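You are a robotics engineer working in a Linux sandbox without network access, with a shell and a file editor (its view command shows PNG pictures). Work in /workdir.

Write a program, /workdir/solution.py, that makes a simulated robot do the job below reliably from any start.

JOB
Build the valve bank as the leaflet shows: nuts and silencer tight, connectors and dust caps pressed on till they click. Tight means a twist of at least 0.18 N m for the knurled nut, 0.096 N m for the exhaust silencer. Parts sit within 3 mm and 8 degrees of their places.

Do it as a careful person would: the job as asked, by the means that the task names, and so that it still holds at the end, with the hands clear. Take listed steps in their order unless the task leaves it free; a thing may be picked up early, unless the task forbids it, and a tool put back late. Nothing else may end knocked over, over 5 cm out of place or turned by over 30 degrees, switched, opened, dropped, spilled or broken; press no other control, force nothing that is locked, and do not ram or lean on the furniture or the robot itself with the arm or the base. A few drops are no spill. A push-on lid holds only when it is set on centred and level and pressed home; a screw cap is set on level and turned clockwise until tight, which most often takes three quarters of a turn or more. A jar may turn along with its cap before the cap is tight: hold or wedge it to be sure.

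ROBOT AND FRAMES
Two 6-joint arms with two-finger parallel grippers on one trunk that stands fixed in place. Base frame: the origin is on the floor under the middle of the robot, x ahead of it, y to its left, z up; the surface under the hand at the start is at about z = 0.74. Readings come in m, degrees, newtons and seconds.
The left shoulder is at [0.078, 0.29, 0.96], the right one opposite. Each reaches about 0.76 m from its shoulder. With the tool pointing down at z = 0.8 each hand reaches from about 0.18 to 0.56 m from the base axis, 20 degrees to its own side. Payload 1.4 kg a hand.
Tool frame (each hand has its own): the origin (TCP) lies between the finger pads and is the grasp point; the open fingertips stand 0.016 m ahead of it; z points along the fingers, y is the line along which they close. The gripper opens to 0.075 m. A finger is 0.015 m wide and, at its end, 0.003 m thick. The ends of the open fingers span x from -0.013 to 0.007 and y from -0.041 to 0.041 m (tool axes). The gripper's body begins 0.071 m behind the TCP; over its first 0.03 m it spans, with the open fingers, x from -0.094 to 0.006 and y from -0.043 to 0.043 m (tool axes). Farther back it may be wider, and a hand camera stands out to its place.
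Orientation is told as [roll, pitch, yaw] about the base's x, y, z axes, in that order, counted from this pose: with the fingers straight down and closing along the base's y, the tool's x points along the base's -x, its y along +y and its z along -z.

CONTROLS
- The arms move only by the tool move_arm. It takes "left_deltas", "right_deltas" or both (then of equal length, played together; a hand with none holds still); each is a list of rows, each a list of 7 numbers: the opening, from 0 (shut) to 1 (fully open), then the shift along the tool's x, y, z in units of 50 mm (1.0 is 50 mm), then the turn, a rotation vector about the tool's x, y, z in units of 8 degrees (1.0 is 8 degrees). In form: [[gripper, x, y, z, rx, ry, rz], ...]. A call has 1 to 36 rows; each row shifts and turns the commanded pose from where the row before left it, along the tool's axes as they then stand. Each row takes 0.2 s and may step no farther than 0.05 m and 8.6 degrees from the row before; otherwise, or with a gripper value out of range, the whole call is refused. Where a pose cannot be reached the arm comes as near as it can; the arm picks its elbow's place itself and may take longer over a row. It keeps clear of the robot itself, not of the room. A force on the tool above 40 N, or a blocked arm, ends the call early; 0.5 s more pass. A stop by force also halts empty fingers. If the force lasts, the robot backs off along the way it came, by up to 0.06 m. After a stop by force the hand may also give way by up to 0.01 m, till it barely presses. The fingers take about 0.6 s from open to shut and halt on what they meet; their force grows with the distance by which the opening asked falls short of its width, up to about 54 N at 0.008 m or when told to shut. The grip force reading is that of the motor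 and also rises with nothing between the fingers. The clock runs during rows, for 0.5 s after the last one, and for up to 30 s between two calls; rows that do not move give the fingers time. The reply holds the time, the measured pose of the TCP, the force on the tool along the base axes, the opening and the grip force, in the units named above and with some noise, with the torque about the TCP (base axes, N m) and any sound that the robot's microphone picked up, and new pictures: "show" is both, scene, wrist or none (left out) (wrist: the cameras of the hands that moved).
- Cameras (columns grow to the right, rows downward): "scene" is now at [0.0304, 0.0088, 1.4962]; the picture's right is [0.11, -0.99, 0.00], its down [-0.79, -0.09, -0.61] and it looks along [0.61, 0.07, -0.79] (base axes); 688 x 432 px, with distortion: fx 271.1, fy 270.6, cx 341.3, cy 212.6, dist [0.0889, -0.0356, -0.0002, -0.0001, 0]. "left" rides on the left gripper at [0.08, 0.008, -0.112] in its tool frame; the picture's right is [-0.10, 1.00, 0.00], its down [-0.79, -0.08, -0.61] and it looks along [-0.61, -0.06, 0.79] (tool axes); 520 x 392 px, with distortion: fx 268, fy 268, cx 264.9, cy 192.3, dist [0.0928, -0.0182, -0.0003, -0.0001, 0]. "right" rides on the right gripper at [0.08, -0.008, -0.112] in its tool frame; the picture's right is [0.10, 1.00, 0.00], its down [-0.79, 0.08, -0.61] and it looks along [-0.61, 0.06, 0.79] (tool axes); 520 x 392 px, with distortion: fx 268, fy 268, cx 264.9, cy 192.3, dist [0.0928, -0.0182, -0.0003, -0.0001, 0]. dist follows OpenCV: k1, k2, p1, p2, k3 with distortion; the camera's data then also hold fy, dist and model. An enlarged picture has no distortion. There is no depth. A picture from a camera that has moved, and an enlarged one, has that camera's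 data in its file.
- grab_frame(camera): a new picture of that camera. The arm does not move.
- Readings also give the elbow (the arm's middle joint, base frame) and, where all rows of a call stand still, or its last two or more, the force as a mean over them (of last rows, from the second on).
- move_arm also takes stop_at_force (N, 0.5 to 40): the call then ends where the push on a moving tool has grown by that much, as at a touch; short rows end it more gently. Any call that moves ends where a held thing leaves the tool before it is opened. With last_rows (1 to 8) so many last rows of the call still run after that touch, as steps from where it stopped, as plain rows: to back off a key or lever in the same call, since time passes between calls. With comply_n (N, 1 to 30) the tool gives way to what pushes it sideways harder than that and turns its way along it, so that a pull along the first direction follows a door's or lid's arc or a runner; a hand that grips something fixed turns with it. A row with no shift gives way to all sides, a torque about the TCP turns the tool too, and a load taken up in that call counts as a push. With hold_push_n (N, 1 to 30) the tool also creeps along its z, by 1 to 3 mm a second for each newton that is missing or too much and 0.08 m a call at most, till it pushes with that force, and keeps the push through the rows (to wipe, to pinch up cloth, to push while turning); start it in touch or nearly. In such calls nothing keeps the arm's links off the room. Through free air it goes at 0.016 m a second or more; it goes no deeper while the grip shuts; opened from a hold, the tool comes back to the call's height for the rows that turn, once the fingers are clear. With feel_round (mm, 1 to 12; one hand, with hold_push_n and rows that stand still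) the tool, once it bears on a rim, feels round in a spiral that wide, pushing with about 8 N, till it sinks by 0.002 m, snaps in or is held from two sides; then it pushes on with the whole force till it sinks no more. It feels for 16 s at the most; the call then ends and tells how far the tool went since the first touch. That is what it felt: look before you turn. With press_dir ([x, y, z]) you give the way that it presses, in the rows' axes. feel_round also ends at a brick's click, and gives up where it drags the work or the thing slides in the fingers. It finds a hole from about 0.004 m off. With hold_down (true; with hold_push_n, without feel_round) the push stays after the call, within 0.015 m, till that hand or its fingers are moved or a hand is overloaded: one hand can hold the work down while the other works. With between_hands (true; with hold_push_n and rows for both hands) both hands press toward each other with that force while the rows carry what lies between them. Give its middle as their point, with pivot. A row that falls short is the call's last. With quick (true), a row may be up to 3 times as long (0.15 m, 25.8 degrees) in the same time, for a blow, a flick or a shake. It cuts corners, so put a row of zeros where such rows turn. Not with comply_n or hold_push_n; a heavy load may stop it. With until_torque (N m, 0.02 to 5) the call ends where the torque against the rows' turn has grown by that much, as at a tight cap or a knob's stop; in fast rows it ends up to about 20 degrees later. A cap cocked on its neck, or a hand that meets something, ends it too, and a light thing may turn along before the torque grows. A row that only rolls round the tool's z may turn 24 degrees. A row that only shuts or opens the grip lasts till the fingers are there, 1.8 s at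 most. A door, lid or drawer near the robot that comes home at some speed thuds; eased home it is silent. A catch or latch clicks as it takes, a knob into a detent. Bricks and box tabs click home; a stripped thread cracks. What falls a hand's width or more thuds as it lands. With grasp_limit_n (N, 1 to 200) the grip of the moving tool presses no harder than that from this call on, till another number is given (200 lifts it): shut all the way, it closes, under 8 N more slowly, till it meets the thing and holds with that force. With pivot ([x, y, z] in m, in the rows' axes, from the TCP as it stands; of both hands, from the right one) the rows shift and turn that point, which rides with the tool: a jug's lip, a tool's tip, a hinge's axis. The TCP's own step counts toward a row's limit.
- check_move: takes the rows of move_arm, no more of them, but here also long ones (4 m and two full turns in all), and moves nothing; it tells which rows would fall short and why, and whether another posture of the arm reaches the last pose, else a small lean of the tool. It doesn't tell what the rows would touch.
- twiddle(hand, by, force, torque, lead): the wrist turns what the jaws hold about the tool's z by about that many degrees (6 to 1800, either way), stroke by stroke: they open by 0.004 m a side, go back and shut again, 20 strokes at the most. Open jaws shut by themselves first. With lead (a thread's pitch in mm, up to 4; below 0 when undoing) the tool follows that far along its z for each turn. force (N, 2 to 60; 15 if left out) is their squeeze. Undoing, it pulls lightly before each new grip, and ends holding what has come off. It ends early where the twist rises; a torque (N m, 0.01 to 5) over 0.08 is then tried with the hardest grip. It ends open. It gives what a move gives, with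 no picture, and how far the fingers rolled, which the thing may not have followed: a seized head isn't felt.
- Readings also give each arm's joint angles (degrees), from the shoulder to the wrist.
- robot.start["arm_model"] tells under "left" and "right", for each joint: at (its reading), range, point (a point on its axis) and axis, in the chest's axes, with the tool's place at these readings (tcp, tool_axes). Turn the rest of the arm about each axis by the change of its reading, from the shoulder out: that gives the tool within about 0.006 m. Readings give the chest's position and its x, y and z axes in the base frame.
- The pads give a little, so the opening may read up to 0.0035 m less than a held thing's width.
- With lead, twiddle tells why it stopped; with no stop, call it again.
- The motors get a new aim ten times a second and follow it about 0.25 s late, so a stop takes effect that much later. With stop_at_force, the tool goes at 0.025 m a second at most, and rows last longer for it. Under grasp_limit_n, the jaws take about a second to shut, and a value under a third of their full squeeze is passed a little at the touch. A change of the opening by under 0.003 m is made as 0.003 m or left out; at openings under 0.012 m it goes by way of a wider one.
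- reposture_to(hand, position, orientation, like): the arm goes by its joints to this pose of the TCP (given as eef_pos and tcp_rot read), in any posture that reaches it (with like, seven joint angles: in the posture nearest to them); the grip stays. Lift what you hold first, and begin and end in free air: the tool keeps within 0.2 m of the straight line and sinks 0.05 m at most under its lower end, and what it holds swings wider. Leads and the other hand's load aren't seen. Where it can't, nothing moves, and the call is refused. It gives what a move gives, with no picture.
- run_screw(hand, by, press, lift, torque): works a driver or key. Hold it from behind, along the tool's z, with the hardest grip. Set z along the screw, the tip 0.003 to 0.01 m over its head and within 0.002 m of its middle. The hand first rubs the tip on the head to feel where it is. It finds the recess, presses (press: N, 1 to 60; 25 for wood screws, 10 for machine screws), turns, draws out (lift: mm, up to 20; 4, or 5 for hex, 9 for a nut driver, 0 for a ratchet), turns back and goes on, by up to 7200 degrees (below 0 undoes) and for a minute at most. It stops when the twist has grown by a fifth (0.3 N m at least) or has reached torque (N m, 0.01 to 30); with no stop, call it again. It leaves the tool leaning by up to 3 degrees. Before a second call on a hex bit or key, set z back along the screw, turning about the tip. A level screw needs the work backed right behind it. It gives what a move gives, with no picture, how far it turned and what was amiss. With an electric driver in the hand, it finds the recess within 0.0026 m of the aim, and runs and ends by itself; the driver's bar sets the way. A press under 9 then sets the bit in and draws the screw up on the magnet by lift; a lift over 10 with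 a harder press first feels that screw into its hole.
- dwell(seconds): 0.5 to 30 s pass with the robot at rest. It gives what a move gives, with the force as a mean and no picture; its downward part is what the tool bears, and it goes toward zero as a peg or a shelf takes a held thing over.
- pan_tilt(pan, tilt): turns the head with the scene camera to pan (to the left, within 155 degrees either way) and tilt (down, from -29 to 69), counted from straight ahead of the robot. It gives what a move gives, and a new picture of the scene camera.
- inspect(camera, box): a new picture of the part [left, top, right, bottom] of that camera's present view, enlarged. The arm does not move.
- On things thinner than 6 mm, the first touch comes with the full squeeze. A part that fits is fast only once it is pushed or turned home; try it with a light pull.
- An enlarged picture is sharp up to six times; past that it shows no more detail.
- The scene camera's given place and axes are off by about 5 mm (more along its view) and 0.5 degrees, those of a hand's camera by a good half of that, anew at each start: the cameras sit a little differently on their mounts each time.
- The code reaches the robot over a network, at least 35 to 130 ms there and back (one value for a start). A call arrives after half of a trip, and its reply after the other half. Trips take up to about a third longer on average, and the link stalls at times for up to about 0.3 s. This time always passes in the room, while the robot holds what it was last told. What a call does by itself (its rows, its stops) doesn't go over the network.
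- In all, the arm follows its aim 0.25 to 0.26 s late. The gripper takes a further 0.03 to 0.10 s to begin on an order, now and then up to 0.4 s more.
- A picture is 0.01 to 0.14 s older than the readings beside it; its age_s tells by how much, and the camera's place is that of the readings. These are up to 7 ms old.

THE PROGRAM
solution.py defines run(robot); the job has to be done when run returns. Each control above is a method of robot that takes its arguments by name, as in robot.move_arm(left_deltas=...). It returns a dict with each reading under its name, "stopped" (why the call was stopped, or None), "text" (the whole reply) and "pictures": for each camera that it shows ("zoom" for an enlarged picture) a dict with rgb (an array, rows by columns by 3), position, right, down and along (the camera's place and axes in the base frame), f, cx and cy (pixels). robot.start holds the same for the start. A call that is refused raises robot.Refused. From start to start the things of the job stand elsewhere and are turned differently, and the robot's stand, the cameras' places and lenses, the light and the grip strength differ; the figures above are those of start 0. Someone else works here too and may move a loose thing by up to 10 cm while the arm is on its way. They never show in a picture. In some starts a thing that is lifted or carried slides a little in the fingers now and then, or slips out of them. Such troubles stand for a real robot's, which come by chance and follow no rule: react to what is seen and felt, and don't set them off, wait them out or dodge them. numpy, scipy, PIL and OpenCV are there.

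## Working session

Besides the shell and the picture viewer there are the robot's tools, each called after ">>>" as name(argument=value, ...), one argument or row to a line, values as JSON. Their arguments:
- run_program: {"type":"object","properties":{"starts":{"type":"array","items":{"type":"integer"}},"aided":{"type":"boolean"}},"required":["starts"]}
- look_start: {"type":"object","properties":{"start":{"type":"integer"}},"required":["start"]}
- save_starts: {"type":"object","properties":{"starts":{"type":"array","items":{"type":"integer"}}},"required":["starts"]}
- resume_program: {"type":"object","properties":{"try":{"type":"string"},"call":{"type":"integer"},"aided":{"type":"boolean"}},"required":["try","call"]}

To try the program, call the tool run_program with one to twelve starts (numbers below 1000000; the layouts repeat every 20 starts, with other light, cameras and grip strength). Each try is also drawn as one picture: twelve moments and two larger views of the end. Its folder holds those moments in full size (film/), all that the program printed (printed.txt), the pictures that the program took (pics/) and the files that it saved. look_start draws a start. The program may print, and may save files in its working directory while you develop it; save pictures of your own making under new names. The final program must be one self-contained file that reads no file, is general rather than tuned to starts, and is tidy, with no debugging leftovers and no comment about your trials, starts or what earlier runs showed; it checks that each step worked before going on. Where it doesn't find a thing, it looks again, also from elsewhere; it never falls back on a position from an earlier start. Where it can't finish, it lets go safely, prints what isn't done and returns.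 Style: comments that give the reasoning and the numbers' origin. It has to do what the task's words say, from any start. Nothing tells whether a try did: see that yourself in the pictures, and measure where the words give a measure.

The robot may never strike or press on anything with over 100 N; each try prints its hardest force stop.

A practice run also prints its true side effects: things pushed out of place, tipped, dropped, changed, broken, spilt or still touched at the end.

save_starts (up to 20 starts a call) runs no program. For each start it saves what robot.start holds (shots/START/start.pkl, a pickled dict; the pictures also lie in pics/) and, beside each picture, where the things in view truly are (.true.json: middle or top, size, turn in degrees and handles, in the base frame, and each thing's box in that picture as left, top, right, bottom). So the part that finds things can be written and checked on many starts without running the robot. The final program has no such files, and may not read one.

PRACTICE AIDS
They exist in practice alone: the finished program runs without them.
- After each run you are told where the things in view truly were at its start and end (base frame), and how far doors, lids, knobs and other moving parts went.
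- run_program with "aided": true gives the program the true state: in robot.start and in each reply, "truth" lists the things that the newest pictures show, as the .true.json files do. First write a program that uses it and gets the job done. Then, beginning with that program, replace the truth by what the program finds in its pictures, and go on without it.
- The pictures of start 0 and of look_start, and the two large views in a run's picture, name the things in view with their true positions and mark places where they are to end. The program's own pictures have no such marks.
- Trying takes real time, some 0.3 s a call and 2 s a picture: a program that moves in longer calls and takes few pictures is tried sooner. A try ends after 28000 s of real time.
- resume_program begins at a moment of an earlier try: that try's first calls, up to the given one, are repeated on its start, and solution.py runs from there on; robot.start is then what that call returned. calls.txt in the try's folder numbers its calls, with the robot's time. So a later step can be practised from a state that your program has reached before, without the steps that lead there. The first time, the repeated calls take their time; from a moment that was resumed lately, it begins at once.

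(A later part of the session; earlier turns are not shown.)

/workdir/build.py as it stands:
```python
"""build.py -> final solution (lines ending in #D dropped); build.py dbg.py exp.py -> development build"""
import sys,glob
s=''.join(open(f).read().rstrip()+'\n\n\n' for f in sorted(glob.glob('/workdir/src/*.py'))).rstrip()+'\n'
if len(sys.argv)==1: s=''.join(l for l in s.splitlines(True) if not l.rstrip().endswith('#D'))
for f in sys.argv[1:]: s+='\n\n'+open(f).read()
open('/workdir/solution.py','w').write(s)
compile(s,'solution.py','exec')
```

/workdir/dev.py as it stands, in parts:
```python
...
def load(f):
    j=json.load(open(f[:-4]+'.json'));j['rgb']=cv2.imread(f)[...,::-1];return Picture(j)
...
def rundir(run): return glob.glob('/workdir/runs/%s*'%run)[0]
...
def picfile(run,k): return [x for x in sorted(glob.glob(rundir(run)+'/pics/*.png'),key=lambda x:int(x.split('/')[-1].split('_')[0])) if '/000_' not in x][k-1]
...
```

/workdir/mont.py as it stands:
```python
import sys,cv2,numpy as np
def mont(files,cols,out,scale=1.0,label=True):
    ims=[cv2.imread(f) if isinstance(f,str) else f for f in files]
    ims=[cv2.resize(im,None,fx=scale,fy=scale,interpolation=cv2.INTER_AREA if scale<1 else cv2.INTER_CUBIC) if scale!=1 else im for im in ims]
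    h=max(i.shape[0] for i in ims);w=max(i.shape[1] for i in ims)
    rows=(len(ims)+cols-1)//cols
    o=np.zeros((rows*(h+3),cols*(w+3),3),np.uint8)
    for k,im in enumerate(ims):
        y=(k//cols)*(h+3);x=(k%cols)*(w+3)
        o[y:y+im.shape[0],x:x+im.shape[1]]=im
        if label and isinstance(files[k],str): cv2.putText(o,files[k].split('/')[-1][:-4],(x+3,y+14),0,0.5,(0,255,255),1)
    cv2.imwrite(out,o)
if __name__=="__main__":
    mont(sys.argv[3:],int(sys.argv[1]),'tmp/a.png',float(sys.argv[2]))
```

>>> run_program(
  starts=[101,103],
)

```text
start 101: the program crashed; ended at 2080 s after 1407 calls; force stops 0; side effects: none; picture: runs/021_start101/film.png
truly, at the start (base frame, m): steel spacer middle [0.419, 0.405, 0.752], turned -107.0 degrees; seal ring middle [0.476, 0.387, 0.752], turned -107.0 degrees; solenoid coil middle [0.564, 0.359, 0.77], turned -107.0 degrees; steel spacer middle [0.397, 0.336, 0.752], turned -107.0 degrees; seal ring middle [0.455, 0.318, 0.752], turned -107.0 degrees; solenoid coil middle [0.542, 0.291, 0.77], turned -107.0 degrees; steel spacer middle [0.376, 0.267, 0.752], turned -107.0 degrees; seal ring middle [0.433, 0.25, 0.752], turned -107.0 degrees; solenoid coil middle [0.521, 0.222, 0.77], turned -107.0 degrees; knurled nut middle [0.504, -0.317, 0.754], turned -80.0 degrees; valve connector middle [0.569, -0.305, 0.763], turned -80.0 degrees; dust cap middle [0.445, -0.328, 0.755], turned -80.0 degrees; knurled nut middle [0.517, -0.388, 0.754], turned -80.0 degrees; valve connector middle [0.582, -0.376, 0.763], turned -80.0 degrees; dust cap middle [0.458, -0.399, 0.755], turned -80.0 degrees; knurled nut middle [0.53, -0.459, 0.754], turned -80.0 degrees
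truly, at the end (base frame, m): steel spacer middle [0.495, -0.083, 0.782], turned -128.0 degrees; seal ring middle [0.495, -0.082, 0.833], turned -129.0 degrees; solenoid coil middle [0.512, 0.062, 0.809], turned -91.0 degrees; steel spacer middle [0.495, -0.01, 0.782], turned -115.0 degrees; seal ring middle [0.495, -0.01, 0.833], turned -110.0 degrees; solenoid coil middle [0.512, -0.01, 0.809], turned -91.0 degrees; steel spacer middle [0.495, 0.062, 0.782], turned -99.0 degrees; seal ring middle [0.495, 0.062, 0.833], turned -101.0 degrees; solenoid coil middle [0.512, -0.082, 0.809], turned -92.0 degrees; knurled nut middle [0.495, 0.062, 0.843], turned -28.0 degrees; valve connector middle [0.533, 0.057, 0.838], turned -89.0 degrees; knurled nut middle [0.495, -0.01, 0.843], turned -31.0 degrees; valve connector middle [0.582, -0.376, 0.763], turned -80.0 degrees; dust cap middle [0.458, -0.01, 0.79], turned -70.0 degrees; knurled nut middle [0.495, -0.082, 0.843], turned -23.0 degrees; valve connector middle [0.595, -0.447, 0.763], turned -80.0 degrees
middle spacer: the spacer is not where it was
left seal ring: the seal ring can't be set on as it lies in the fingers
left seal ring: the seal ring can't be set on as it lies in the fingers
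left connector: the connector hasn't clicked
left connector: a pose was out of reach
left connector: a pose was out of reach
left connector: a pose was out of reach
left connector: a pose was out of reach
left connector: a pose was out of reach
left connector: a pose was out of reach
middle connector: a pose was out of reach
middle connector: a pose was out of reach
middle connector: a pose was out of reach
middle connector: a pose was out of reach
middle connector: a pose was out of reach
middle connector: a pose was out of reach
middle connector: a pose was out of reach
right connector: a pose was out of reach
right connector: a pose was out of reach
right connector: a pose was out of reach
right connector: a pose was out of reach
right connector: a pose was out of reach
right connector: a pose was out of reach
right connector: a pose was out of reach
Traceback (most recent call last):
  File "solution.py", line 1688, in run
    robot=Tap(robot);go(robot,Job(robot),True)
                     ~~^^^^^^^^^^^^^^^^^^^^^^^
  File "solution.py", line 1684, in go
    job.park(job.hands[0]);overturn(job,job.steps[0],job.hands[1]);overturn(job,job.steps[15],job.hands[1])
    ~~~~~~~~^^^^^^^^^^^^^^
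  File "solution.py", line 1167, in park
    hand.move(aloft(hand, hand.tool), home, step=45)
    ~~~~~~~~~^^^^^^^^^^^^^^^^^^^^^^^^^^^^^^^^^^^^^^^
  File "solution.py", line 919, in move
    self.send(aims[1:], **options)
    ~~~~~~~~~^^^^^^^^^^^^^^^^^^^^^
  File "solution.py", line 1649, in _logged
    try: _send(self,aims,*a,**k)
         ~~~~~^^^^^^^^^^^^^^^^^^
  File "solution.py", line 889, in send
    raise Mishap(self.stopped or "a pose was out of reach")
<run_path>.Mishap: a pose was out of reach

start 103: the program ran to its end; ended at 2237 s after 1626 calls; force stops 0; side effects: none; picture: runs/021_start103/film.png
truly, at the start (base frame, m): steel spacer middle [0.502, 0.357, 0.752], turned -99.0 degrees; seal ring middle [0.561, 0.347, 0.752], turned -99.0 degrees; solenoid coil middle [0.652, 0.332, 0.77], turned -99.0 degrees; steel spacer middle [0.49, 0.286, 0.752], turned -99.0 degrees; seal ring middle [0.549, 0.276, 0.752], turned -99.0 degrees; solenoid coil middle [0.64, 0.261, 0.77], turned -99.0 degrees; steel spacer middle [0.479, 0.215, 0.752], turned -99.0 degrees; seal ring middle [0.538, 0.205, 0.752], turned -99.0 degrees; solenoid coil middle [0.629, 0.19, 0.77], turned -99.0 degrees; knurled nut middle [0.398, -0.239, 0.754], turned -103.0 degrees; dust cap middle [0.339, -0.226, 0.755], turned -103.0 degrees; knurled nut middle [0.381, -0.31, 0.754], turned -103.0 degrees; valve connector middle [0.446, -0.325, 0.763], turned -103.0 degrees; dust cap middle [0.323, -0.296, 0.755], turned -103.0 degrees; knurled nut middle [0.365, -0.38, 0.754], turned -103.0 degrees; valve connector middle [0.43, -0.395, 0.763], turned -103.0 degrees
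truly, at the end (base frame, m): steel spacer middle [0.495, -0.082, 0.782], turned -115.0 degrees; seal ring middle [0.495, -0.082, 0.833], turned -128.0 degrees; solenoid coil middle [0.512, 0.061, 0.809], turned -95.0 degrees; steel spacer middle [0.495, -0.01, 0.782], turned -119.0 degrees; seal ring middle [0.495, -0.01, 0.833], turned -107.0 degrees; solenoid coil middle [0.512, -0.01, 0.809], turned -92.0 degrees; steel spacer middle [0.495, 0.062, 0.782], turned -92.0 degrees; solenoid coil middle [0.512, -0.083, 0.809], turned -94.0 degrees; knurled nut middle [0.495, -0.082, 0.843], turned -82.0 degrees; valve connector middle [0.538, -0.085, 0.832], turned -93.0 degrees; dust cap middle [0.458, -0.082, 0.79], turned -120.0 degrees; knurled nut middle [0.495, -0.01, 0.843], turned -105.0 degrees; valve connector middle [0.538, -0.011, 0.832], turned -91.0 degrees; dust cap middle [0.458, -0.01, 0.79], turned -104.0 degrees; knurled nut middle [0.495, 0.062, 0.843], turned -78.0 degrees; valve connector middle [0.538, 0.058, 0.832], turned -96.0 degrees
middle spacer: stopped in row 5 (left hand): the held thing left the tool; the commanded pose is now the measured one
middle spacer: the spacer is not where it was
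left seal ring: the seal ring can't be set on as it lies in the fingers
left seal ring: the seal ring can't be set on as it lies in the fingers
left connector: the connector hasn't clicked
middle connector: the connector can't be set on as it lies in the fingers
right connector: the connector hasn't clicked
undone []
```

```bash
cd /workdir
awk '/==== left connector/,0' runs/021_start103/log.txt | cut -c1-190 | head -190
```

```text
==== left connector [1371] 1932.1
choose 10.6 right [ 429. -385.] tilt 40 yaw -14
  renew [-1.19  0.62 -3.2   0.4   0.38 -0.04] [-1.09 -0.18 -2.1   0.35  0.19 -0.14]
  part p266 0.92 408 [-0.31 -3.19 -0.12 -0.12  0.05  0.52]
  part p267 0.95 404 [ 0.1  -0.29 -0.07 -0.1   0.   -0.13]
  settle [-0.67  0.21 -0.74]
  load p268 0.95 296 [ 0.06 -0.1   0.19 -0.09 -0.16 -0.17] w 27.2
  bank p269 True 0.76 680 [-0.85  1.55 -0.01 -0.13 -0.14  0.11]
  bank p270 True 0.72 976 [-0.2   0.22  0.66 -0.05  0.01  0.09]
  fitted p271 left coil 0.8 174 [ 0.    0.07 -0.66] slide -1.0 lean 0.3 yaw -5.4
  load p272 0.88 296 [ 0.07  0.07 -0.09  0.11  0.19  0.24] w 27.2
    z24.5 push 0.0 [-1.24  0.12 22.65] [0. 0.] [ 2.7  1.8 -0.4]
    z19.8 push 0.0 [-0.01  0.07 21.75] [ 0.8  -0.08] [0.1 0.7 0.1]
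    z16.1 push 0.0 [-0.09  0.11 17.71] [ 0.81 -0.12] [-1.8 -1.4 -0.1]
    z14.6 push 0.0 [-0.23  0.14 16.22] [ 0.87 -0.19] [ 2.1  2.  -0.5]
    z13.1 push 0.0 [-0.78 -0.51 12.91] [ 1.02 -0.28] [-6.6 -6.1 -0.2]
    z13.1 push 0.0 [-0.79 -0.47 13.23] [1.53 0.04] [-1.6 -2.2 -0.1]
    z11.6 push 0.0 [ 0.57  0.74 12.76] [2.04 0.35] [-3.2 -2.7 -0.9]
    z11.6 push 0.0 [ 0.6   0.79 12.76] [ 1.67 -0.13] [-3.1 -3.  -0.4]
    z10.1 push 0.0 [-0.19 -0.24  8.48] [ 1.28 -0.64] [ 1.6  2.1 -0.5]
    press 4 [-2.2  -0.68  6.71] [2.4 1.4 3.6] False w 27.0
    press 7 [-1.87  0.18  6.69] [-4.9 -5.4  5.4] False w 27.0
    press 10 [-1.17  0.97  7.02] [ 1.8  2.7 10.3] False w 27.0
    press 13 [-0.99  1.47  7.36] [ 4.1  4.1 12.1] False w 27.0
    press 16 [-0.66  2.54  6.79] [ 0.9  0.3 15.8] False w 27.0
    press 19 [0.1  3.17 7.17] [-1.9 -2.7 17.6] False w 27.0
    press 22 [-0.58  3.96  5.26] [-0.4  0.2 21.1] False w 27.0
    press 25 [-0.36  5.46  5.02] [-0.9 -0.3 24. ] False w 27.0
    press 28 [-0.33  5.18 -0.73] [ 0.  -0.2 24.8] False w 27.0
    press 31 [ 0.56  6.32 -1.51] [ 0.6 -0.3 29.6] False w 27.0
  bank p273 True 0.72 992 [ 0.17 -0.29  0.33  0.   -0.01  0.02]
  fitted p274 left connector 0.81 258 [-0.01  0.46  0.92] slide 0.7 lean 0.1 yaw -1.1
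MISHAP [1412] left connector the connector hasn't clicked
  renew [-0.13  0.22  0.05 -0.   -0.01 -0.01] [-0.03  0.12  0.05 -0.   -0.01 -0.01]
  renew [-0.48 -0.33 -0.82 -0.06 -0.   -0.08] [-0.48 -0.33 -0.82 -0.06 -0.   -0.08]
  bank p275 True 0.74 541 [-0.18  0.15 -0.23 -0.05 -0.06  0.01]
  fitted p276 left connector 0.93 299 [-0.01  0.28  0.81] slide 0.8 lean 0.2 yaw -1.2
  settle [-0.27  0.38  0.54]
    press 4 [0.3  1.54 0.72] [-1.  -3.4  1.7] False w 27.0
    press 7 [0.98 2.56 0.97] [-3.1 -3.2  5.2] False w 27.0
    press 10 [1.04 3.4  1.15] [-1.6 -1.7  8.9] False w 27.0
    press 13 [1.46 4.1  1.39] [ 2.4  2.1 13.4] False w 27.0
   [1433] heard: snap
    press 16 [2.03 5.46 0.22] [-0.9 -1.7 14.2] True w 27.0
  bank p277 True 0.71 1025 [ 0.12 -0.27  0.82 -0.03 -0.06  0.02]
  fitted p278 left connector 0.91 243 [-0.01  0.34 -0.15] slide 0.8 lean 0.1 yaw -1.1
==== middle connector [1439] 2018.5
survey p284 [500.96  -2.11 778.  ] 2 connector [ 462. -244.] -13; connector [ 445. -314.] -14;
choose 8.9 right [ 445. -314.] tilt 25 yaw -14
  renew [-1.2   0.3  -1.91 -0.22  0.19 -0.11] [-1.2   0.6  -2.01 -0.3   0.21 -0.05]
  part p285 0.9 419 [ 0.12 -2.33 -0.21 -0.05  0.01  0.53]
  part p286 0.95 414 [-0.23 -0.35  0.06 -0.1  -0.   -0.09]
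  settle [-0.52  0.02 -0.22]
  load p287 0.96 308 [ 2.13 -0.44  1.63 -0.1  -0.05 -0.17] w 27.2
MISHAP [1464] middle connector the connector can't be set on as it lies in the fingers
  renew [ 0.04 -0.04  0.01  0.01 -0.   -0.01] [ 0.04 -0.04  0.01  0.01 -0.   -0.01]
  renew [ 1.46 -0.18  3.7   0.01 -0.32  0.06] [ 1.46 -0.18  3.7   0.01 -0.32  0.06]
survey p293 [500.96  -2.11 778.  ] 2 connector [ 445. -313.] -13; connector [ 462. -244.] -13;
choose 9.6 right [ 445. -313.] tilt 30 yaw -13
  renew [-1.43  0.46 -2.9   0.01  0.35 -0.21] [-1.43  0.36 -2.9   0.01  0.35 -0.21]
  part p294 0.93 415 [ 0.05 -2.75 -0.18 -0.17 -0.04  0.12]
  part p295 0.94 411 [ 0.01 -0.2  -0.02 -0.04  0.02 -0.13]
  settle [-0.67 -0.02 -0.71]
  load p296 0.95 306 [ 0.59  0.07  0.36 -0.01 -0.16 -0.04] w 27.0
  bank p297 True 0.69 1471 [-0.55  0.82  0.06 -0.11  0.04 -0.05]
  bank p298 True 0.69 1668 [0.04 0.34 0.22 0.02 0.   0.01]
  fitted p299 middle coil 0.85 189 [-0.01  0.12  0.49] slide -1.3 lean 0.2 yaw -1.9
  load p300 0.99 308 [-0.04  0.    0.03 -0.01 -0.06  0.02] w 27.0
    z24.4 push 0.0 [-0.23 -0.5  25.02] [0. 0.] [1.6 1.4 0.5]
    z17.3 push 0.0 [ 0.7   0.25 21.35] [0.15 0.32] [0.8 0.2 0.1]
    z14.5 push 0.0 [-0.02 -0.41 18.27] [-0.3   0.16] [-0.3  0.1  0.5]
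    z13.3 push 0.0 [-0.08 -0.29 16.86] [-0.29  0.43] [0.6 0.9 0.9]
    z11.9 push 0.0 [-0.99 -0.26 14.75] [-0.24  0.62] [-5.1 -3.9  0.2]
    z11.9 push 0.0 [-0.44 -0.09 14.71] [0.4  0.79] [-2.6 -2.6  0.3]
    z10.4 push 0.0 [-0.59 -0.55 11.43] [0.68 0.85] [-2.3 -2.2  0.3]
    z7.7 push 0.0 [ 0.16  1.06 10.51] [1.07 1.21] [3.7 2.7 1.6]
    z6.0 push 0.0 [0.85 1.11 9.54] [1.03 0.99] [-0.9  0.2  0.6]
    z4.5 push 0.0 [1.38 1.17 8.58] [0.86 0.77] [-0.1 -0.4  0.8]
    press 4 [-0.28  1.49  1.52] [-1.9 -2.   2.5] False w 27.0
    press 7 [0.4  2.23 1.88] [2.8 2.9 6.9] False w 27.0
    press 10 [0.78 2.67 1.98] [-3.1 -1.5  9.3] False w 27.0
    press 13 [0.58 3.28 1.64] [-1.6 -1.3 11.3] False w 27.0
    press 16 [1.03 3.75 1.43] [ 1.1  1.1 15.7] False w 27.0
   [1510] heard: snap
    press 19 [2.27 4.43 0.25] [ 0.  -0.5 17.9] True w 27.0
  bank p301 True 0.67 1679 [ 0.17 -0.16  0.17 -0.01 -0.04 -0.  ]
  fitted p302 middle connector 0.94 286 [-0.01  0.25 -0.34] slide 0.6 lean 0.2 yaw 0.3
==== right connector [1516] 2103.7
choose 8.6 right [ 462. -244.] tilt 15 yaw -13
  renew [-2.39 -0.36 -3.84 -0.18  0.47 -0.  ] [-0.99 -0.76 -2.74 -0.11  0.35 -0.07]
  part p303 0.9 455 [ 0.29 -2.27 -0.08 -0.01  0.01  0.2 ]
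  part p304 0.97 450 [-0.02  0.24 -0.1  -0.04 -0.01 -0.  ]
  settle [-0.36 -0.37 -0.12]
  load p305 0.95 339 [ 0.25  0.32  0.13 -0.07 -0.01 -0.04] w 27.0
  bank p306 True 0.68 1789 [-0.52  0.42  0.27  0.07 -0.09 -0.04]
  bank p307 True 0.69 1669 [ 0.04  0.04  0.39 -0.    0.02 -0.01]
  fitted p308 right coil 0.92 277 [-0.    0.01 -0.33] slide -0.5 lean 0.1 yaw -2.0
  load p309 0.95 338 [-0.06  0.05  0.12  0.07 -0.07  0.09] w 27.0
    z24.4 push 0.0 [-1.98 -1.27 20.5 ] [0. 0.] [4.1 2.  0.3]
    z21.9 push 0.0 [-1.3  -0.96 20.57] [1.29 0.83] [-4.  -0.5 -0.2]
    z19.3 push 0.0 [ 1.    0.47 21.2 ] [2.13 1.45] [-3.2 -1.2 -0.9]
    z16.1 push 0.0 [-1.21 -0.41 11.73] [1.49 1.14] [-3.8 -1.6 -2.7]
    z16.1 push 0.0 [ 2.    1.08 16.38] [2.28 1.41] [-4.   0.  -1.2]
    z14.6 push 0.0 [ 0.59  0.43 11.41] [0.98 0.7 ] [3.  1.1 1. ]
    z12.0 push 0.0 [-1.76 -0.66  7.07] [0.59 0.42] [3.3 0.9 1.3]
    press 4 [-2.97 -1.4   6.48] [-3.1 -1.6  1.4] False w 27.0
    press 7 [-1.85 -0.73  6.83] [1.4 1.2 7.7] False w 27.0
    press 10 [-1.7  -0.77  6.9 ] [-2.4 -1.6  8.5] False w 27.0
    press 13 [-0.74 -0.23  7.39] [ 3.8  1.8 13.4] False w 27.0
    press 16 [-0.31  0.26  7.16] [ 0.4  0.6 15.5] False w 27.0
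    press 19 [-0.01  0.62  7.16] [ 1.9 -0.1 18.9] False w 27.0
    press 22 [-1.21  0.44  5.58] [ 2.   1.8 22.1] False w 27.0
    press 25 [-0.75  0.53  5.58] [ 3.1  0.9 25.2] False w 27.0
    press 28 [-1.22  0.5   4.08] [-2.2 -2.4 25.8] False w 27.0
    press 31 [-1.61  0.43  0.38] [ 0.   0.9 28.8] False w 27.0
  bank p310 True 0.69 1652 [-0.13  0.19  0.25  0.07  0.   -0.  ]
  fitted p311 right connector 0.93 406 [-0.03  0.37  0.96] slide 0.7 lean 0.1 yaw 1.5
MISHAP [1555] right connector the connector hasn't clicked
  renew [-0.    0.   -0.01 -0.    0.    0.  ] [-0.    0.   -0.01 -0.    0.    0.  ]
  renew [ 1.29  0.69  6.1   0.44 -0.85  0.05] [ 1.29  0.79  6.1   0.44 -0.85  0.05]
  bank p312 True 0.65 1643 [ 0.29 -0.07  0.    0.04 -0.05 -0.07]
  fitted p313 right connector 0.92 413 [-0.04  0.53  0.91] slide 0.7 lean 0.2 yaw 1.5
  settle [-0.66  0.85  0.46]
    press 4 [0.64 1.5  1.04] [1.1 1.5 3.7] False w 27.2
    press 7 [1.24 1.73 1.48] [1.9 0.5 6.7] False w 27.2
    press 10 [1.4 1.8 1.6] [-1.4 -0.5  9.1] False w 27.2
    press 13 [1.72 2.06 1.14] [-1.7 -1.2 11.9] False w 27.2
   [1573] heard: snap
    press 16 [2.83 2.87 0.3 ] [ 1.3  0.2 14.7] True w 27.2
  bank p314 True 0.71 1593 [ 0.01  0.15  0.44  0.03 -0.03  0.  ]
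  fitted p315 right connector 0.97 323 [-0.02  0.23  0.04] slide 0.3 lean 0.0 yaw 1.0
  renew [-0.71  0.05 -3.9   0.02  0.39  0.14] [-0.91 -0.25 -3.    0.02  0.39  0.14]
  bank p316 True 0.73 1976 [-0.07 -0.32  0.67  0.05  0.11  0.1 ]
   over 56 twist 0.50 w 17.0
   over 53 twist 0.67 w 17.1
   over 50 twist 0.80 w 17.4
   over 47 twist 0.79 w 17.8
   over 44 twist 0.67 w 18.2
   over 41 twist 0.70 w 18.6
   over 38 twist 0.63 w 18.9
   over 35 twist 0.62 w 19.0
   over 32 twist 0.47 w 19.4
   over 29 twist 0.43 w 19.4
   over 26 twist 0.38 w 19.4
   over 23 twist 0.27 w 19.4
   over 20 twist 0.17 w 19.4
  renew [-1.37  1.62 -2.12 -0.03  0.24  0.6 ] [-1.37  1.62 -2.12 -0.03  0.24  0.6 ]
  bank p317 True 0.7 3320 [-0.04 -0.38  0.17 -0.03 -0.01  0.01]
   over 27 twist 0.27 w 24.3
   over 24 twist 0.49 w 24.3
   over 21 twist 0.57 w 24.3
   over 18 twist 0.65 w 24.3
   over 15 twist 0.64 w 24.5
   over 12 twist 0.54 w 24.6
   over 9 twist 0.50 w 24.6
   over 6 twist 0.57 w 24.8
   over 3 twist 0.38 w 24.8
   over 0 twist 0.31 w 24.6
   over -3 twist 0.22 w 24.3
   over -6 twist 0.23 w 24.2
   over -9 twist 0.35 w 24.2
```

```bash
cd /workdir && awk '/==== left connector/,0' runs/021_start101/log.txt | cut -c1-330 | head -60; echo; grep -n "MISHAP\|====\|choose" runs/021_start101/log.txt | cut -c1-120 | head -60
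```

```text
==== left connector [1319] 1972.1
choose 12.1 right [ 553. -301.] tilt 40 yaw 10
  renew [-0.94 -1.13 -5.29  0.33  0.5   0.15] [ 0.46 -0.63 -2.49  0.33  0.19  0.28]
  part p250 0.93 408 [ 0.14 -1.38 -0.26 -0.12  0.09 -0.3 ]
  part p251 0.96 409 [ 0.09  0.4  -0.1  -0.03  0.03  0.05]
  settle [-0.2   0.31 -0.48]
  load p252 0.99 300 [ 0.05 -0.26  0.2  -0.1   0.06 -0.44] w 27.3
  bank p253 True 0.69 760 [-0.25  0.63  0.01 -0.1  -0.14  0.06]
  bank p254 True 0.68 999 [-0.18 -0.49 -0.17 -0.06  0.1   0.05]
  fitted p255 left coil 0.85 211 [-0.01  0.08 -0.35] slide -1.5 lean 0.3 yaw -1.0
  load p256 0.9 300 [-0.09 -0.    0.01 -0.02  0.05 -0.01] w 27.3
    z23.9 push 0.0 [-0.16 -0.02 25.08] [0. 0.] [4.7 5.7 1.1]
    z16.8 push 0.0 [-0.66  0.3  15.72] [0.1  0.01] [4.9 3.6 1.5]
    z15.3 push 0.0 [-0.25  0.62 14.42] [ 0.53 -0.18] [-3.6 -4.1 -1.3]
    z13.8 push 0.0 [ 0.12  0.54 13.79] [ 0.7  -0.58] [-5.6 -5.8 -0.9]
    z12.3 push 0.0 [-1.13 -0.86  9.16] [ 0.62 -0.93] [4.3 4.4 0.9]
    z10.8 push 0.0 [-1.22 -0.94  7.99] [ 0.85 -0.76] [ 2.   1.7 -0.5]
    press 4 [-1.62 -0.93  6.49] [-0.4 -1.2  3.2] False w 27.0
    press 7 [-1.24 -0.23  6.92] [-3.4 -2.8  5.6] False w 27.0
    press 10 [-0.66  0.8   7.82] [-0.6  0.9  8.9] False w 27.0
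    press 13 [-0.74  0.51  7.53] [ 2.2  1.9 13.2] False w 27.0
    press 16 [-0.05  1.18  7.92] [-0.1  0.4 15.8] False w 27.0
    press 19 [0.74 1.77 7.98] [-0.7 -0.1 18.5] False w 27.0
    press 22 [0.31 1.39 6.55] [ 1.2  1.  20.3] False w 27.0
    press 25 [0.76 2.58 5.82] [-1.1 -0.7 23. ] False w 27.0
    press 28 [-0.4   3.46  0.64] [ 0.9  1.2 26.2] False w 27.0
    press 31 [0.82 4.16 0.76] [ 0.6  1.7 30.2] False w 27.0
  bank p257 True 0.67 1086 [ 0.2  -0.03  0.5  -0.02 -0.05  0.01]
  fitted p258 left connector 0.4 289 [ 0.1  -2.47  4.16] slide 0.2 lean 7.6 yaw 2.0
MISHAP [1358] left connector the connector hasn't clicked
  renew [-0.8  -0.72 -0.54  0.06  0.35 -0.21] [-0.7  -0.92 -0.14 -0.14  0.25 -0.  ]
  renew [-0.23  0.   -1.3   0.02 -0.02  0.01] [-0.63 -0.4  -1.7  -0.14  0.08 -0.02]
  bank p259 True 0.73 673 [-0.23  0.75 -0.15 -0.03 -0.05  0.03]
  fitted p260 left connector 0.44 295 [ 0.08 -3.17 -1.76] slide 1.2 lean 9.1 yaw -0.8
   [1370] left hand out of reach, approached as far as the arm can: row 2 (row 2: joint 4 at its end (1 is at the shoulder); short by 0.015 m and 0.0 degrees)
MISHAP [1370] left connector a pose was out of reach
   [1372] left hand out of reach, approached as far as the arm can: row 1 (row 1: joint 4 at its end (1 is at the shoulder); short by 0.011 m and 0.0 degrees)
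MISHAP [1372] left connector a pose was out of reach
   [1374] left hand out of reach, approached as far as the arm can: row 1 (row 1: joint 4 at its end (1 is at the shoulder); short by 0.011 m and 0.0 degrees)
MISHAP [1374] left connector a pose was out of reach
   [1376] left hand out of reach, approached as far as the arm can: row 1 (row 1: joint 4 at its end (1 is at the shoulder); short by 0.007 m and 0.0 degrees)
MISHAP [1376] left connector a pose was out of reach
   [1378] left hand out of reach, approached as far as the arm can: row 1 (row 1: joint 4 at its end (1 is at the shoulder); short by 0.01 m and 0.0 degrees)
MISHAP [1378] left connector a pose was out of reach
   [1380] left hand out of reach, approached as far as the arm can: row 1 (row 1: joint 4 at its end (1 is at the shoulder); short by 0.008 m and 0.0 degrees)
MISHAP [1380] left connector a pose was out of reach
==== middle connector [1380] 2052.3
   [1381] left hand out of reach, approached as far as the arm can: row 1 (row 1: joint 4 at its end (1 is at the shoulder); short by 0.029 m and 0.0 degrees)
MISHAP [1381] middle connector a pose was out of reach
   [1383] left hand out of reach, approached as far as the arm can: row 1 (row 1: joint 4 at its end (1 is at the shoulder); short by 0.012 m and 0.0 degrees)
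MISHAP [1383] middle connector a pose was out of reach
   [1385] left hand out of reach, approached as far as the arm can: row 1 (row 1: joint 4 at its end (1 is at the shoulder); short by 0.012 m and 0.0 degrees)
MISHAP [1385] middle connector a pose was out of reach
   [1387] left hand out of reach, approached as far as the arm can: row 1 (row 1: joint 4 at its end (1 is at the shoulder); short by 0.011 m and 0.0 degrees)
MISHAP [1387] middle connector a pose was out of reach
   [1389] left hand out of reach, approached as far as the arm can: row 1 (row 1: joint 4 at its end (1 is at the shoulder); short by 0.012 m and 0.0 degrees)
MISHAP [1389] middle connector a pose was out of reach
   [1391] left hand out of reach, approached as far as the arm can: row 1 (row 1: joint 4 at its end (1 is at the shoulder); short by 0.013 m and 0.0 degrees)
MISHAP [1391] middle connector a pose was out of reach
   [1393] left hand out of reach, approached as far as the arm can: row 1 (row 1: joint 4 at its end (1 is at the shoulder); short by 0.013 m and 0.0 degrees)

1:==== silencer [0] 0.0
3:choose 12.8 right [ 638. -358.] tilt 25 yaw -18
92:==== left dust cap [156] 245.4
93:choose 8.3 right [ 436. -322.] tilt 25 yaw 0
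119:==== middle dust cap [190] 287.7
120:choose 6.9 right [ 448. -393.] tilt 15 yaw -10
148:==== right dust cap [228] 334.6
149:choose 7.0 right [ 461. -464.] tilt 15 yaw -20
179:==== left spacer [267] 382.8
180:choose 8.4 left [369. 273.] tilt 30 yaw -10
217:==== middle spacer [318] 442.9
218:choose 8.6 left [391. 341.] tilt 30 yaw 10
221:MISHAP [321] middle spacer the spacer is not where it was
225:choose 8.5 left [384. 263.] tilt 30 yaw -10
253:==== right spacer [370] 506.1
254:choose 10.3 left [412. 410.] tilt 40 yaw 20
285:==== left coil [408] 553.1
286:choose 9.6 left [541. 369.] tilt 15 yaw -18
317:==== middle coil [449] 600.1
318:choose 10.6 left [519. 301.] tilt 30 yaw -18
350:==== right coil [490] 646.7
351:choose 11.4 left [497. 232.] tilt 40 yaw -18
382:==== left seal ring [529] 691.4
383:choose 6.7 left [426. 255.] tilt 15 yaw -10
389:MISHAP [545] left seal ring the seal ring can't be set on as it lies in the fingers
393:choose 7.4 left [425. 255.] tilt 20 yaw -10
402:MISHAP [582] left seal ring the seal ring can't be set on as it lies in the fingers
406:choose 8.2 left [425. 255.] tilt 25 yaw -10
435:==== middle seal ring [634] 816.4
436:choose 8.4 left [448. 324.] tilt 25 yaw -0
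464:==== right seal ring [669] 858.0
465:choose 10.6 left [470. 392.] tilt 35 yaw 10
494:==== left nut [708] 906.6
495:choose 9.0 right [ 495. -311.] tilt 25 yaw -0
662:==== middle nut [965] 1347.5
663:choose 8.1 right [ 507. -382.] tilt 20 yaw -10
764:==== right nut [1148] 1666.0
765:choose 7.5 right [ 520. -453.] tilt 15 yaw -20
870:==== left connector [1319] 1972.1
871:choose 12.1 right [ 553. -301.] tilt 40 yaw 10
899:MISHAP [1358] left connector the connector hasn't clicked
905:MISHAP [1370] left connector a pose was out of reach
907:MISHAP [1372] left connector a pose was out of reach
909:MISHAP [1374] left connector a pose was out of reach
911:MISHAP [1376] left connector a pose was out of reach
913:MISHAP [1378] left connector a pose was out of reach
915:MISHAP [1380] left connector a pose was out of reach
916:==== middle connector [1380] 2052.3
918:MISHAP [1381] middle connector a pose was out of reach
920:MISHAP [1383] middle connector a pose was out of reach
922:MISHAP [1385] middle connector a pose was out of reach
924:MISHAP [1387] middle connector a pose was out of reach
926:MISHAP [1389] middle connector a pose was out of reach
928:MISHAP [1391] middle connector a pose was out of reach
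930:MISHAP [1393] middle connector a pose was out of reach
931:==== right connector [1393] 2065.6
933:MISHAP [1394] right connector a pose was out of reach
935:MISHAP [1396] right connector a pose was out of reach
937:MISHAP [1398] right connector a pose was out of reach
939:MISHAP [1400] right connector a pose was out of reach
```

```bash
cd /workdir && awk '/==== middle spacer/,/==== right spacer/' runs/021_start103/log.txt | cut -c1-400 | grep -v "^    z"; echo; awk '/==== middle spacer/,/==== right spacer/' runs/021_start101/log.txt | cut -c1-400 | grep -v "^    z" | head -12;  awk '/==== left seal ring/,/==== middle seal/' runs/021_start103/log.txt | cut -c1-200 | grep -v "^    z\|renew"
```

```text
==== middle spacer [356] 470.7
choose 9.5 left [496. 293.] tilt 30 yaw 0
  renew [-2.06 -0.2  -3.72 -0.    0.41 -0.13] [-1.96 -0.3  -3.72 -0.    0.41 -0.13]
  part p79 0.93 479 [-0.74 -0.21  0.04  0.07  0.01 -0.  ]
  part p80 0.95 462 [-0.09  0.41  0.06  0.04  0.09  0.  ]
  settle [-0.79 -0.48 -0.86]
  load p81 0.98 358 [ 0.53  0.47  0.25  0.04 -0.21 -0.  ] w 26.7
   [367] stopped in row 5 (left hand): the held thing left the tool; the commanded pose is now the measured one
MISHAP [367] middle spacer stopped in row 5 (left hand): the held thing left the tool; the commanded pose is now the measured one
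  renew [ 0.07  0.26  0.08 -0.02  0.    0.  ] [ 0.07  0.26  0.08 -0.02  0.    0.  ]
  renew [ 0.32  0.16 -0.21 -0.   -0.02  0.09] [ 0.12 -0.04 -0.21  0.1  -0.03 -0.01]
  bank p82 True 0.76 1366 [-1.5  -0.41 -0.12  0.05 -0.03 -0.14]
  fitted p83 middle spacer 0.26 394 [0.09 8.91 8.  ] slide -2.1 lean 1.0 yaw 0.0
survey p89 [500.96  -2.11 778.  ] 14 seal ring [544. 212.] 0; seal ring [556. 283.] 0; seal ring [567. 354.] 0; blue coil [630. 271.] -9; nut [ 371. -371.] 0; nut [ 403. -231.] -0; green coil [618. 200.] -9; nut [ 387. -301.] 0; spacer [490. 292.] 0; spacer [508. 363.] 0; connector [ 462. -244.] -13; connector [ 445. -314.] -13; black coil [641. 342.] -9; connector [ 429. -385.] -14;
choose 10.2 left [490. 292.] tilt 35 yaw 0
  renew [ 0.21 -0.14 -2.55  0.2  -0.06  0.12] [ 0.11 -0.04 -2.55  0.2  -0.06  0.12]
  part p90 0.58 464 False
MISHAP [387] middle spacer the spacer is not where it was
  renew [ 1.73  0.18  4.37  0.05 -0.54  0.06] [ 1.73  0.18  4.37  0.05 -0.54  0.06]
  renew [-0.01  0.    0.02  0.    0.   -0.01] [-0.01  0.    0.02  0.    0.   -0.01]
survey p96 [500.96  -2.11 778.  ] 14 seal ring [544. 212.] 0; seal ring [556. 283.] -0; seal ring [567. 354.] 0; blue coil [630. 271.] -9; nut [ 371. -371.] 0; green coil [618. 200.] -9; nut [ 403. -231.] 0; nut [ 387. -301.] 0; spacer [490. 292.] 0; spacer [508. 363.] 0; connector [ 462. -244.] -13; connector [ 445. -314.] -14; black coil [641. 342.] -9; connector [ 429. -385.] -13;
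choose 10.2 left [490. 292.] tilt 35 yaw 0
  renew [ 0.6  -0.52 -1.65 -0.06 -0.13  0.25] [ 0.6  -0.52 -1.75 -0.06 -0.13  0.25]
  part p97 0.92 464 [-0.73  0.99 -0.26  0.09  0.07  0.  ]
  part p98 0.94 454 [-0.1   0.14  0.1   0.06  0.05  0.  ]
  settle [-0.35  0.79 -0.46]
  load p99 0.94 329 [ 1.38 -0.8   0.63 -0.06 -0.55 -0.  ] w 25.9
  bank p100 True 0.78 1184 [ 0.   -0.34 -0.4   0.01 -0.01 -0.06]
  bank p101 True 0.76 1200 [ 0.05  0.23 -0.06  0.02  0.03  0.02]
  load p102 0.94 329 [ 0.12  0.06 -0.08  0.24  0.02 -0.  ] w 25.9
  bank p103 True 0.78 1648 [ 0.47  0.82 -0.14 -0.02 -0.04  0.08]
  fitted p104 middle spacer 0.93 364 [-0.03 -0.32 -0.05] slide -0.3 lean 0.1 yaw -0.1
==== right spacer [436] 569.3

==== middle spacer [318] 442.9
choose 8.6 left [391. 341.] tilt 30 yaw 10
  renew [-0.26 -0.29 -1.93 -0.16  0.34  0.03] [ 0.34  1.01 -0.73 -0.19  0.03  0.19]
  part p77 0.12 344 False
MISHAP [321] middle spacer the spacer is not where it was
  renew [ 1.56 -0.19  3.93  0.11 -0.31 -0.02] [ 0.96 -0.09  3.23  0.11 -0.31 -0.02]
  renew [-0.44 -0.36  0.37 -0.01 -0.11 -0.19] [ 0.06  0.34  0.37 -0.01 -0.01  0.01]
survey p83 [486.82  -4.33 778.  ] 14 seal ring [469. 392.] 0; seal ring [448. 324.] 0; seal ring [426. 255.] -0; blue coil [519. 301.] -18; green coil [497. 232.] -18; nut [ 520. -453.] -0; nut [ 507. -382.] -0; nut [ 495. -311.] 0; connector [ 579. -442.] 10; black coil [541. 369.] -18; spacer [384. 263.] 0; connector [ 566. -371.] 10; spacer [412. 410.] 0; connector [ 553. -301.] 10;
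choose 8.5 left [384. 263.] tilt 30 yaw -10
  renew [-0.36  2.15 -1.44  0.09  0.23  0.1 ] [-0.46  1.25 -1.34 -0.    0.24  0.06]
  part p84 0.92 474 [ 0.22  0.42 -0.07  0.02 -0.05 -0.  ]
  part p85 0.95 461 [-0.16 -0.6   0.03  0.03  0.02 -0.  ]
==== left seal ring [595] 743.9
choose 7.7 left [544. 212.] tilt 15 yaw -10
  part p137 0.9 424 [ 0.09 -2.    0.17  0.01 -0.03 -0.  ]
  part p138 0.87 429 [-0.07  0.67  0.06  0.01  0.02  0.  ]
  settle [-0.25  0.35  0.75]
  load p139 0.98 328 [ 0.9  -0.5   0.21  0.28 -0.21 -0.  ] w 24.3
  bank p140 True 0.71 2291 [-0.43  0.39 -0.31  0.06 -0.03 -0.04]
  bank p141 True 0.71 2269 [ 0.23 -0.03  0.06 -0.03  0.01  0.04]
  load p142 0.93 329 [-0.57  0.09  0.43  0.09  0.36 -0.  ] w 24.2
MISHAP [619] left seal ring the seal ring can't be set on as it lies in the fingers
survey p148 [500.96  -2.11 778.  ] 9 seal ring [544. 213.] 0; seal ring [556. 283.] 0; seal ring [567. 354.] 0; nut [ 403. -231.] 0; nut [ 387. -301.] 0; nut [ 371. -371.] 0; connector [ 445. -314.] -
choose 8.5 left [544. 213.] tilt 20 yaw -10
  part p149 0.93 432 [ 0.47 -0.76  0.02  0.02  0.01  0.  ]
  part p150 0.87 436 [ 0.15  0.19  0.39  0.02 -0.02 -0.  ]
  settle [ 0.13 -0.68  0.58]
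  load p151 0.98 333 [-0.09  0.61  0.18  0.03  0.12  0.  ] w 24.3
  bank p152 True 0.7 2110 [-0.14 -0.02  0.11  0.02  0.03 -0.02]
  bank p153 True 0.7 2116 [ 0.07  0.03  0.06 -0.   -0.02  0.03]
  load p154 0.94 338 [-0.81  0.08  0.58  0.04  0.36 -0.  ] w 24.3
MISHAP [660] left seal ring the seal ring can't be set on as it lies in the fingers
survey p160 [500.96  -2.11 778.  ] 9 seal ring [546. 213.] 0; seal ring [556. 283.] 0; seal ring [567. 354.] 0; nut [ 403. -231.] 0; nut [ 387. -301.] 0; nut [ 371. -371.] 0; connector [ 462. -244.] -
choose 9.2 left [546. 213.] tilt 25 yaw -10
  part p161 0.92 436 [ 0.6  -0.58  0.07  0.   -0.03 -0.  ]
  part p162 0.86 435 [-0.11  0.07  0.13  0.02  0.03  0.  ]
  settle [-0.06  0.02  1.41]
  load p163 0.98 320 [-0.01 -0.03 -0.67  0.04  0.03 -0.  ] w 24.0
  bank p164 True 0.68 1984 [-0.42 -0.14  0.19 -0.01 -0.05  0.04]
  bank p165 True 0.68 1994 [-0.04  0.04  0.07 -0.   -0.02  0.  ]
  load p166 0.96 321 [-0.28  0.03  0.16 -0.02  0.16 -0.  ] w 24.0
  bank p167 True 0.7 1912 [ 0.02 -0.06  0.06 -0.02 -0.03 -0.03]
  fitted p168 left seal ring 0.92 398 [ 0.    0.02 -0.45] slide 0.6 lean 0.1 yaw -0.2
==== middle seal ring [718] 880.6
```

```bash
cd /workdir && cat > t25.py <<'E'
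from dev import *
def recs(run):
    f=open(rundir(run)+'/calls.pkl','rb');L=[]
    while True:
        try:L.append(pickle.load(f))
        except EOFError:return L
if __name__=='__main__':
  for run,ns in (('021_start103',(1395,1500,1540,367,366)),('021_start101',(1342,))):
    for n,name,k,r in recs(run):
        s='left' if n<400 else 'right'
        if n in ns and s+'_joint angles' in r: print(run,n,r[s+'_joint angles'],r[s+'_eef_pos'],r[s+'_grip_width'],r.get('heard'))
  ims=[cv2.imread(picfile('021_start103',k)) for k in (90,97)]+[cv2.imread(picfile('021_start101',k)) for k in (258,260)]
  ims=[cv2.resize(i,(520,392))[::-1,::-1] for i in ims]
  cv2.imwrite('tmp/a.png',np.vstack([np.hstack(ims[:2]),np.hstack(ims[2:])]))
E
python3 t25.py
```

```text
021_start103 367 [9.0, 21.3, 0.0, 102.5, 28.7, 96.9, 3.1] [0.4819, 0.2515, 0.8872] 0.0158 None
021_start103 1395 [43.7, 57.3, 0.0, 50.6, 40.3, 118.7, 42.2] [0.5235, 0.0686, 0.8686] 0.0272 None
021_start103 1500 [35.1, 50.3, 0.0, 60.2, 41.8, 107.2, 33.8] [0.5274, -0.0031, 0.8701] 0.027 None
021_start103 1540 [25.1, 57.7, 0.0, 45.4, 61.5, 96.2, 27.1] [0.5312, -0.0771, 0.8606] 0.027 None
021_start101 1342 [42.6, 57.4, 0.0, 51.6, 38.9, 115.2, 34.4] [0.525, 0.0631, 0.861] 0.027 None
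```

View /workdir/tmp/a.png

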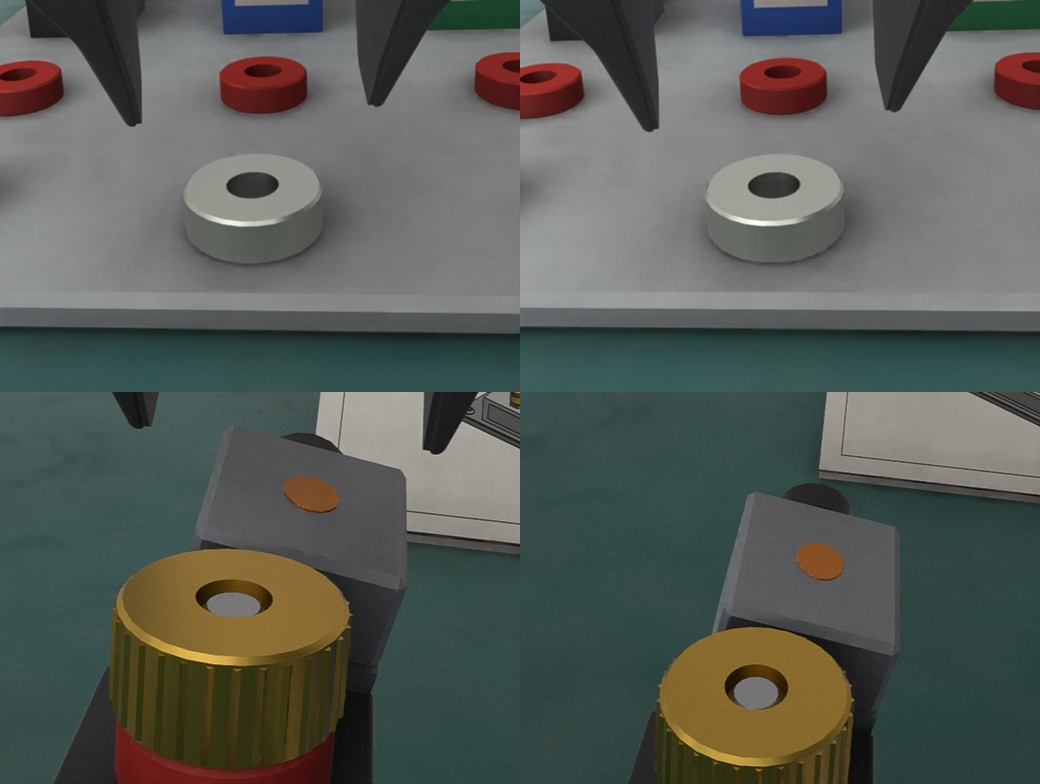

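```bash
cd /workdir && cat jl.py | head -20; python3 jl.py 021_start103 1530 1543; python3 jl.py 021_start101 1333 1343; cat > t26.py <<'E'
from t25 import *
for n,name,k,r in recs('021_start103'):
    if 1533<=n<=1541 and name=='move_arm': print(n,r['clock'],np.round(np.array(k['right_deltas'])*[1,50,50,50,8,8,8],1).tolist(),r['right_eef_pos'])
E
python3 t26.py | cut -c1-250
```

```text
"""jl.py RUNDIR first last [every]: joints and lags of logged sends"""
import sys
from dev import *
d=glob.glob('runs/'+sys.argv[1]+'*')[0];a,b=int(sys.argv[2]),int(sys.argv[3]);ev=int(sys.argv[4]) if len(sys.argv)>4 else 1
st=pickle.load(open('shots/%d/start.pkl'%(int(d.split('start')[1])%20),'rb'))
class Rb: start=st
H={s:Hand(Rb,s) for s in('left','right')}
f=open(d+'/aims.pkl','rb');k=0
while 1:
    try: n,side,aim,read,q,F,T,w,tool=pickle.load(f)
    except EOFError: break
    if a<=n<=b:
        k+=1
        if (k-1)%ev==0: print(n,side[0],np.degrees(q).round(1),'lag',np.degrees(H[side].chain.solve(aim,q)[0]-q).round(1),'d',gap(read,aim)[:3].round(1),'F',F)
1533 r [25.1 57.3 42.9 63.6 96.2 27. ] lag [ 0.1  0.2 -0.7  0.   0.2  0.1] d [2.1 1.7 1.3] F [-4.  -0.5 -0.2]
1534 r [25.1 57.7 42.1 63.7 96.1 27. ] lag [ 0.1  0.2 -0.  -0.3  0.3  0.1] d [ 0.9  1.  -1.7] F [-3.2 -1.2 -0.9]
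1535 r [25.1 57.7 44.  62.3 96.2 27. ] lag [ 0.1 -0.3 -0.5  0.   0.2  0.1] d [2.  1.4 4.2] F [-3.8 -1.6 -2.7]
1536 r [25.1 57.5 43.4 62.3 96.2 27. ] lag [ 0.1  0.2 -0.5  0.3  0.2  0.1] d [ 0.2  0.4 -0.3] F [-4.   0.  -1.2]
1537 r [25.1 57.7 44.1 61.8 96.1 27. ] lag [ 0.1 -0.6  0.4 -0.1  0.3  0.1] d [-0.   0.4  3. ] F [3.  1.1 1. ]
1538 r [25.1 57.4 45.7 61.  96.2 27. ] lag [ 0.1 -0.5 -0.2 -0.1  0.2  0. ] d [1.7 1.  4.7] F [3.3 0.9 1.3]
1539 r [25.1 57.4 44.6 61.7 96.2 27. ] lag [ 0.1 -0.5  0.9 -0.8  0.2  0.1] d [0.5 0.6 0.1] F [-2.9 -1.8 -0.5]
1540 r [25.1 57.8 45.2 61.7 96.2 27.1] lag [ 0.   0.9  0.5  0.6  0.  -0.2] d [ -5.2  -2.7 -10.1] F [-3.1 -1.6  1.4]
1541 r [25.1 58.1 44.9 61.8 96.2 27.1] lag [ 0.   2.1  1.8  0.9  0.2 -0. ] d [-14.2  -7.  -27.3] F [1.4 1.2 7.7]
1542 r [25.1 57.9 45.6 61.4 96.2 27.2] lag [ 0.   3.7  1.5  1.8  0.1 -0.1] d [-19.8  -9.6 -39.2] F [-2.4 -1.6  8.5]
1543 r [25.1 57.5 46.4 60.7 96.2 27.2] lag [-0.   4.9  2.   2.5  0.2 -0.1] d [-27.  -13.6 -50.9] F [ 3.8  1.8 13.4]
1333 r [ 42.7  57.3  47.5  42.9 115.1  34.5] lag [ 0.1 -0.3  1.  -0.8  0.3  0.3] d [-0.4 -0.8 -1.3] F [4.7 5.7 1.1]
1337 r [ 42.8  57.3  49.7  40.7 115.2  34.5] lag [-0.  -0.3  0.5 -0.5  0.  -0.1] d [ 0.5 -0.4  1. ] F [4.9 3.6 1.5]
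1338 r [ 42.7  57.4  49.9  40.3 115.   34.4] lag [ 0.  -0.3  0.5 -0.4  0.1  0. ] d [ 0.3 -0.5  0.8] F [-3.6 -4.1 -1.3]
1339 r [ 42.6  57.5  49.8  40.3 115.1  34.5] lag [-0.  -0.5  1.  -0.9  0.  -0.2] d [ 0.2 -0.9 -0. ] F [-5.6 -5.8 -0.9]
1340 r [ 42.6  57.3  51.1  39.4 115.2  34.5] lag [-0.1 -0.3  0.1 -0.3 -0.  -0.2] d [ 1.4 -0.2  2.9] F [4.3 4.4 0.9]
1341 r [ 42.6  57.3  51.4  39.1 115.2  34.5] lag [-0.1 -0.2 -0.1 -0.3 -0.  -0.2] d [1.6 0.1 2.6] F [ 2.   1.7 -0.5]
1342 r [ 42.7  57.4  51.7  38.8 115.2  34.5] lag [-0.1 -0.2 -0.4  0.  -0.1 -0.2] d [1.8 0.1 4.2] F [2.3 1.5 0. ]
1343 r [ 42.7  57.5  51.7  39.1 115.   34.5] lag [ 0.1  1.6  0.7  2.1 -0.8 -0. ] d [-12.3  -8.1 -23.7] F [-0.4 -1.2  3.2]
1533 2123.2 [[0.0, -0.4, 0.7, 2.9, 0.1, 0.1, 0.1], [0.0, 0.0, 0.0, 0.0, -0.0, 0.0, 0.0]] [0.5332, -0.0765, 0.8759]
1534 2124.1 [[0.0, 0.0, 0.6, 2.7, 0.0, -0.0, 0.0], [0.0, 0.0, 0.0, 0.0, 0.0, -0.0, -0.0]] [0.5352, -0.0752, 0.8764]
1535 2125.1 [[0.0, 1.6, -0.4, 2.8, -0.0, -0.0, 0.0], [0.0, 0.0, 0.0, 0.0, -0.0, 0.0, -0.0]] [0.5334, -0.0759, 0.8673]
1536 2126.0 [[0.0, -0.7, 0.3, 0.2, -0.0, -0.0, 0.0], [0.0, 0.0, 0.0, 0.0, -0.0, 0.0, -0.0]] [0.536, -0.0747, 0.8718]
1537 2127.0 [[0.0, 1.7, -0.8, 1.0, -0.0, -0.0, 0.0], [0.0, 0.0, 0.0, 0.0, -0.0, 0.0, -0.0]] [0.5349, -0.0754, 0.867]
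1538 2128.0 [[0.0, 1.1, -0.4, 2.4, 0.0, -0.0, 0.0], [0.0, 0.0, 0.0, 0.0, 0.0, 0.0, -0.0]] [0.5328, -0.0762, 0.8627]
1539 2128.9 [[0.0, 0.0, 0.0, 0.0, 0.0, 0.0, 0.0], [0.0, 0.0, 0.0, 0.0, 0.0, 0.0, 0.0]] [0.534, -0.0758, 0.8673]
1540 2130.5 [[0.0, 4.3, -1.8, 4.5, 0.5, 1.0, -0.1], [0.0, 4.3, -1.8, 4.6, 0.5, 1.0, -0.1], [0.0, 4.2, -1.7, 4.7, 0.5, 1.0, -0.1], [0.0, 0.0, 0.0, 0.0, 0.0, 0.0, -0.0], [0.0, 0.0, 0.0, 0.0, 0.0, 0.0, 0.0]] [0.5312, -0.0771, 0.8606]
1541 2132.1 [[0.0, 4.3, -1.6, 5.2, 0.5, 0.9, -0.1], [0.0, 4.2, -1.5, 5.3, 0.5, 0.9, -0.1], [0.0, 4.1, -1.5, 5.3, 0.5, 0.9, -0.1], [0.0, 0.0, 0.0, 0.0, 0.0, 0.0, 0.0], [0.0, 0.0, 0.0, 0.0, 0.0, 0.0, 0.0]] [0.5315, -0.077, 0.8594]
```

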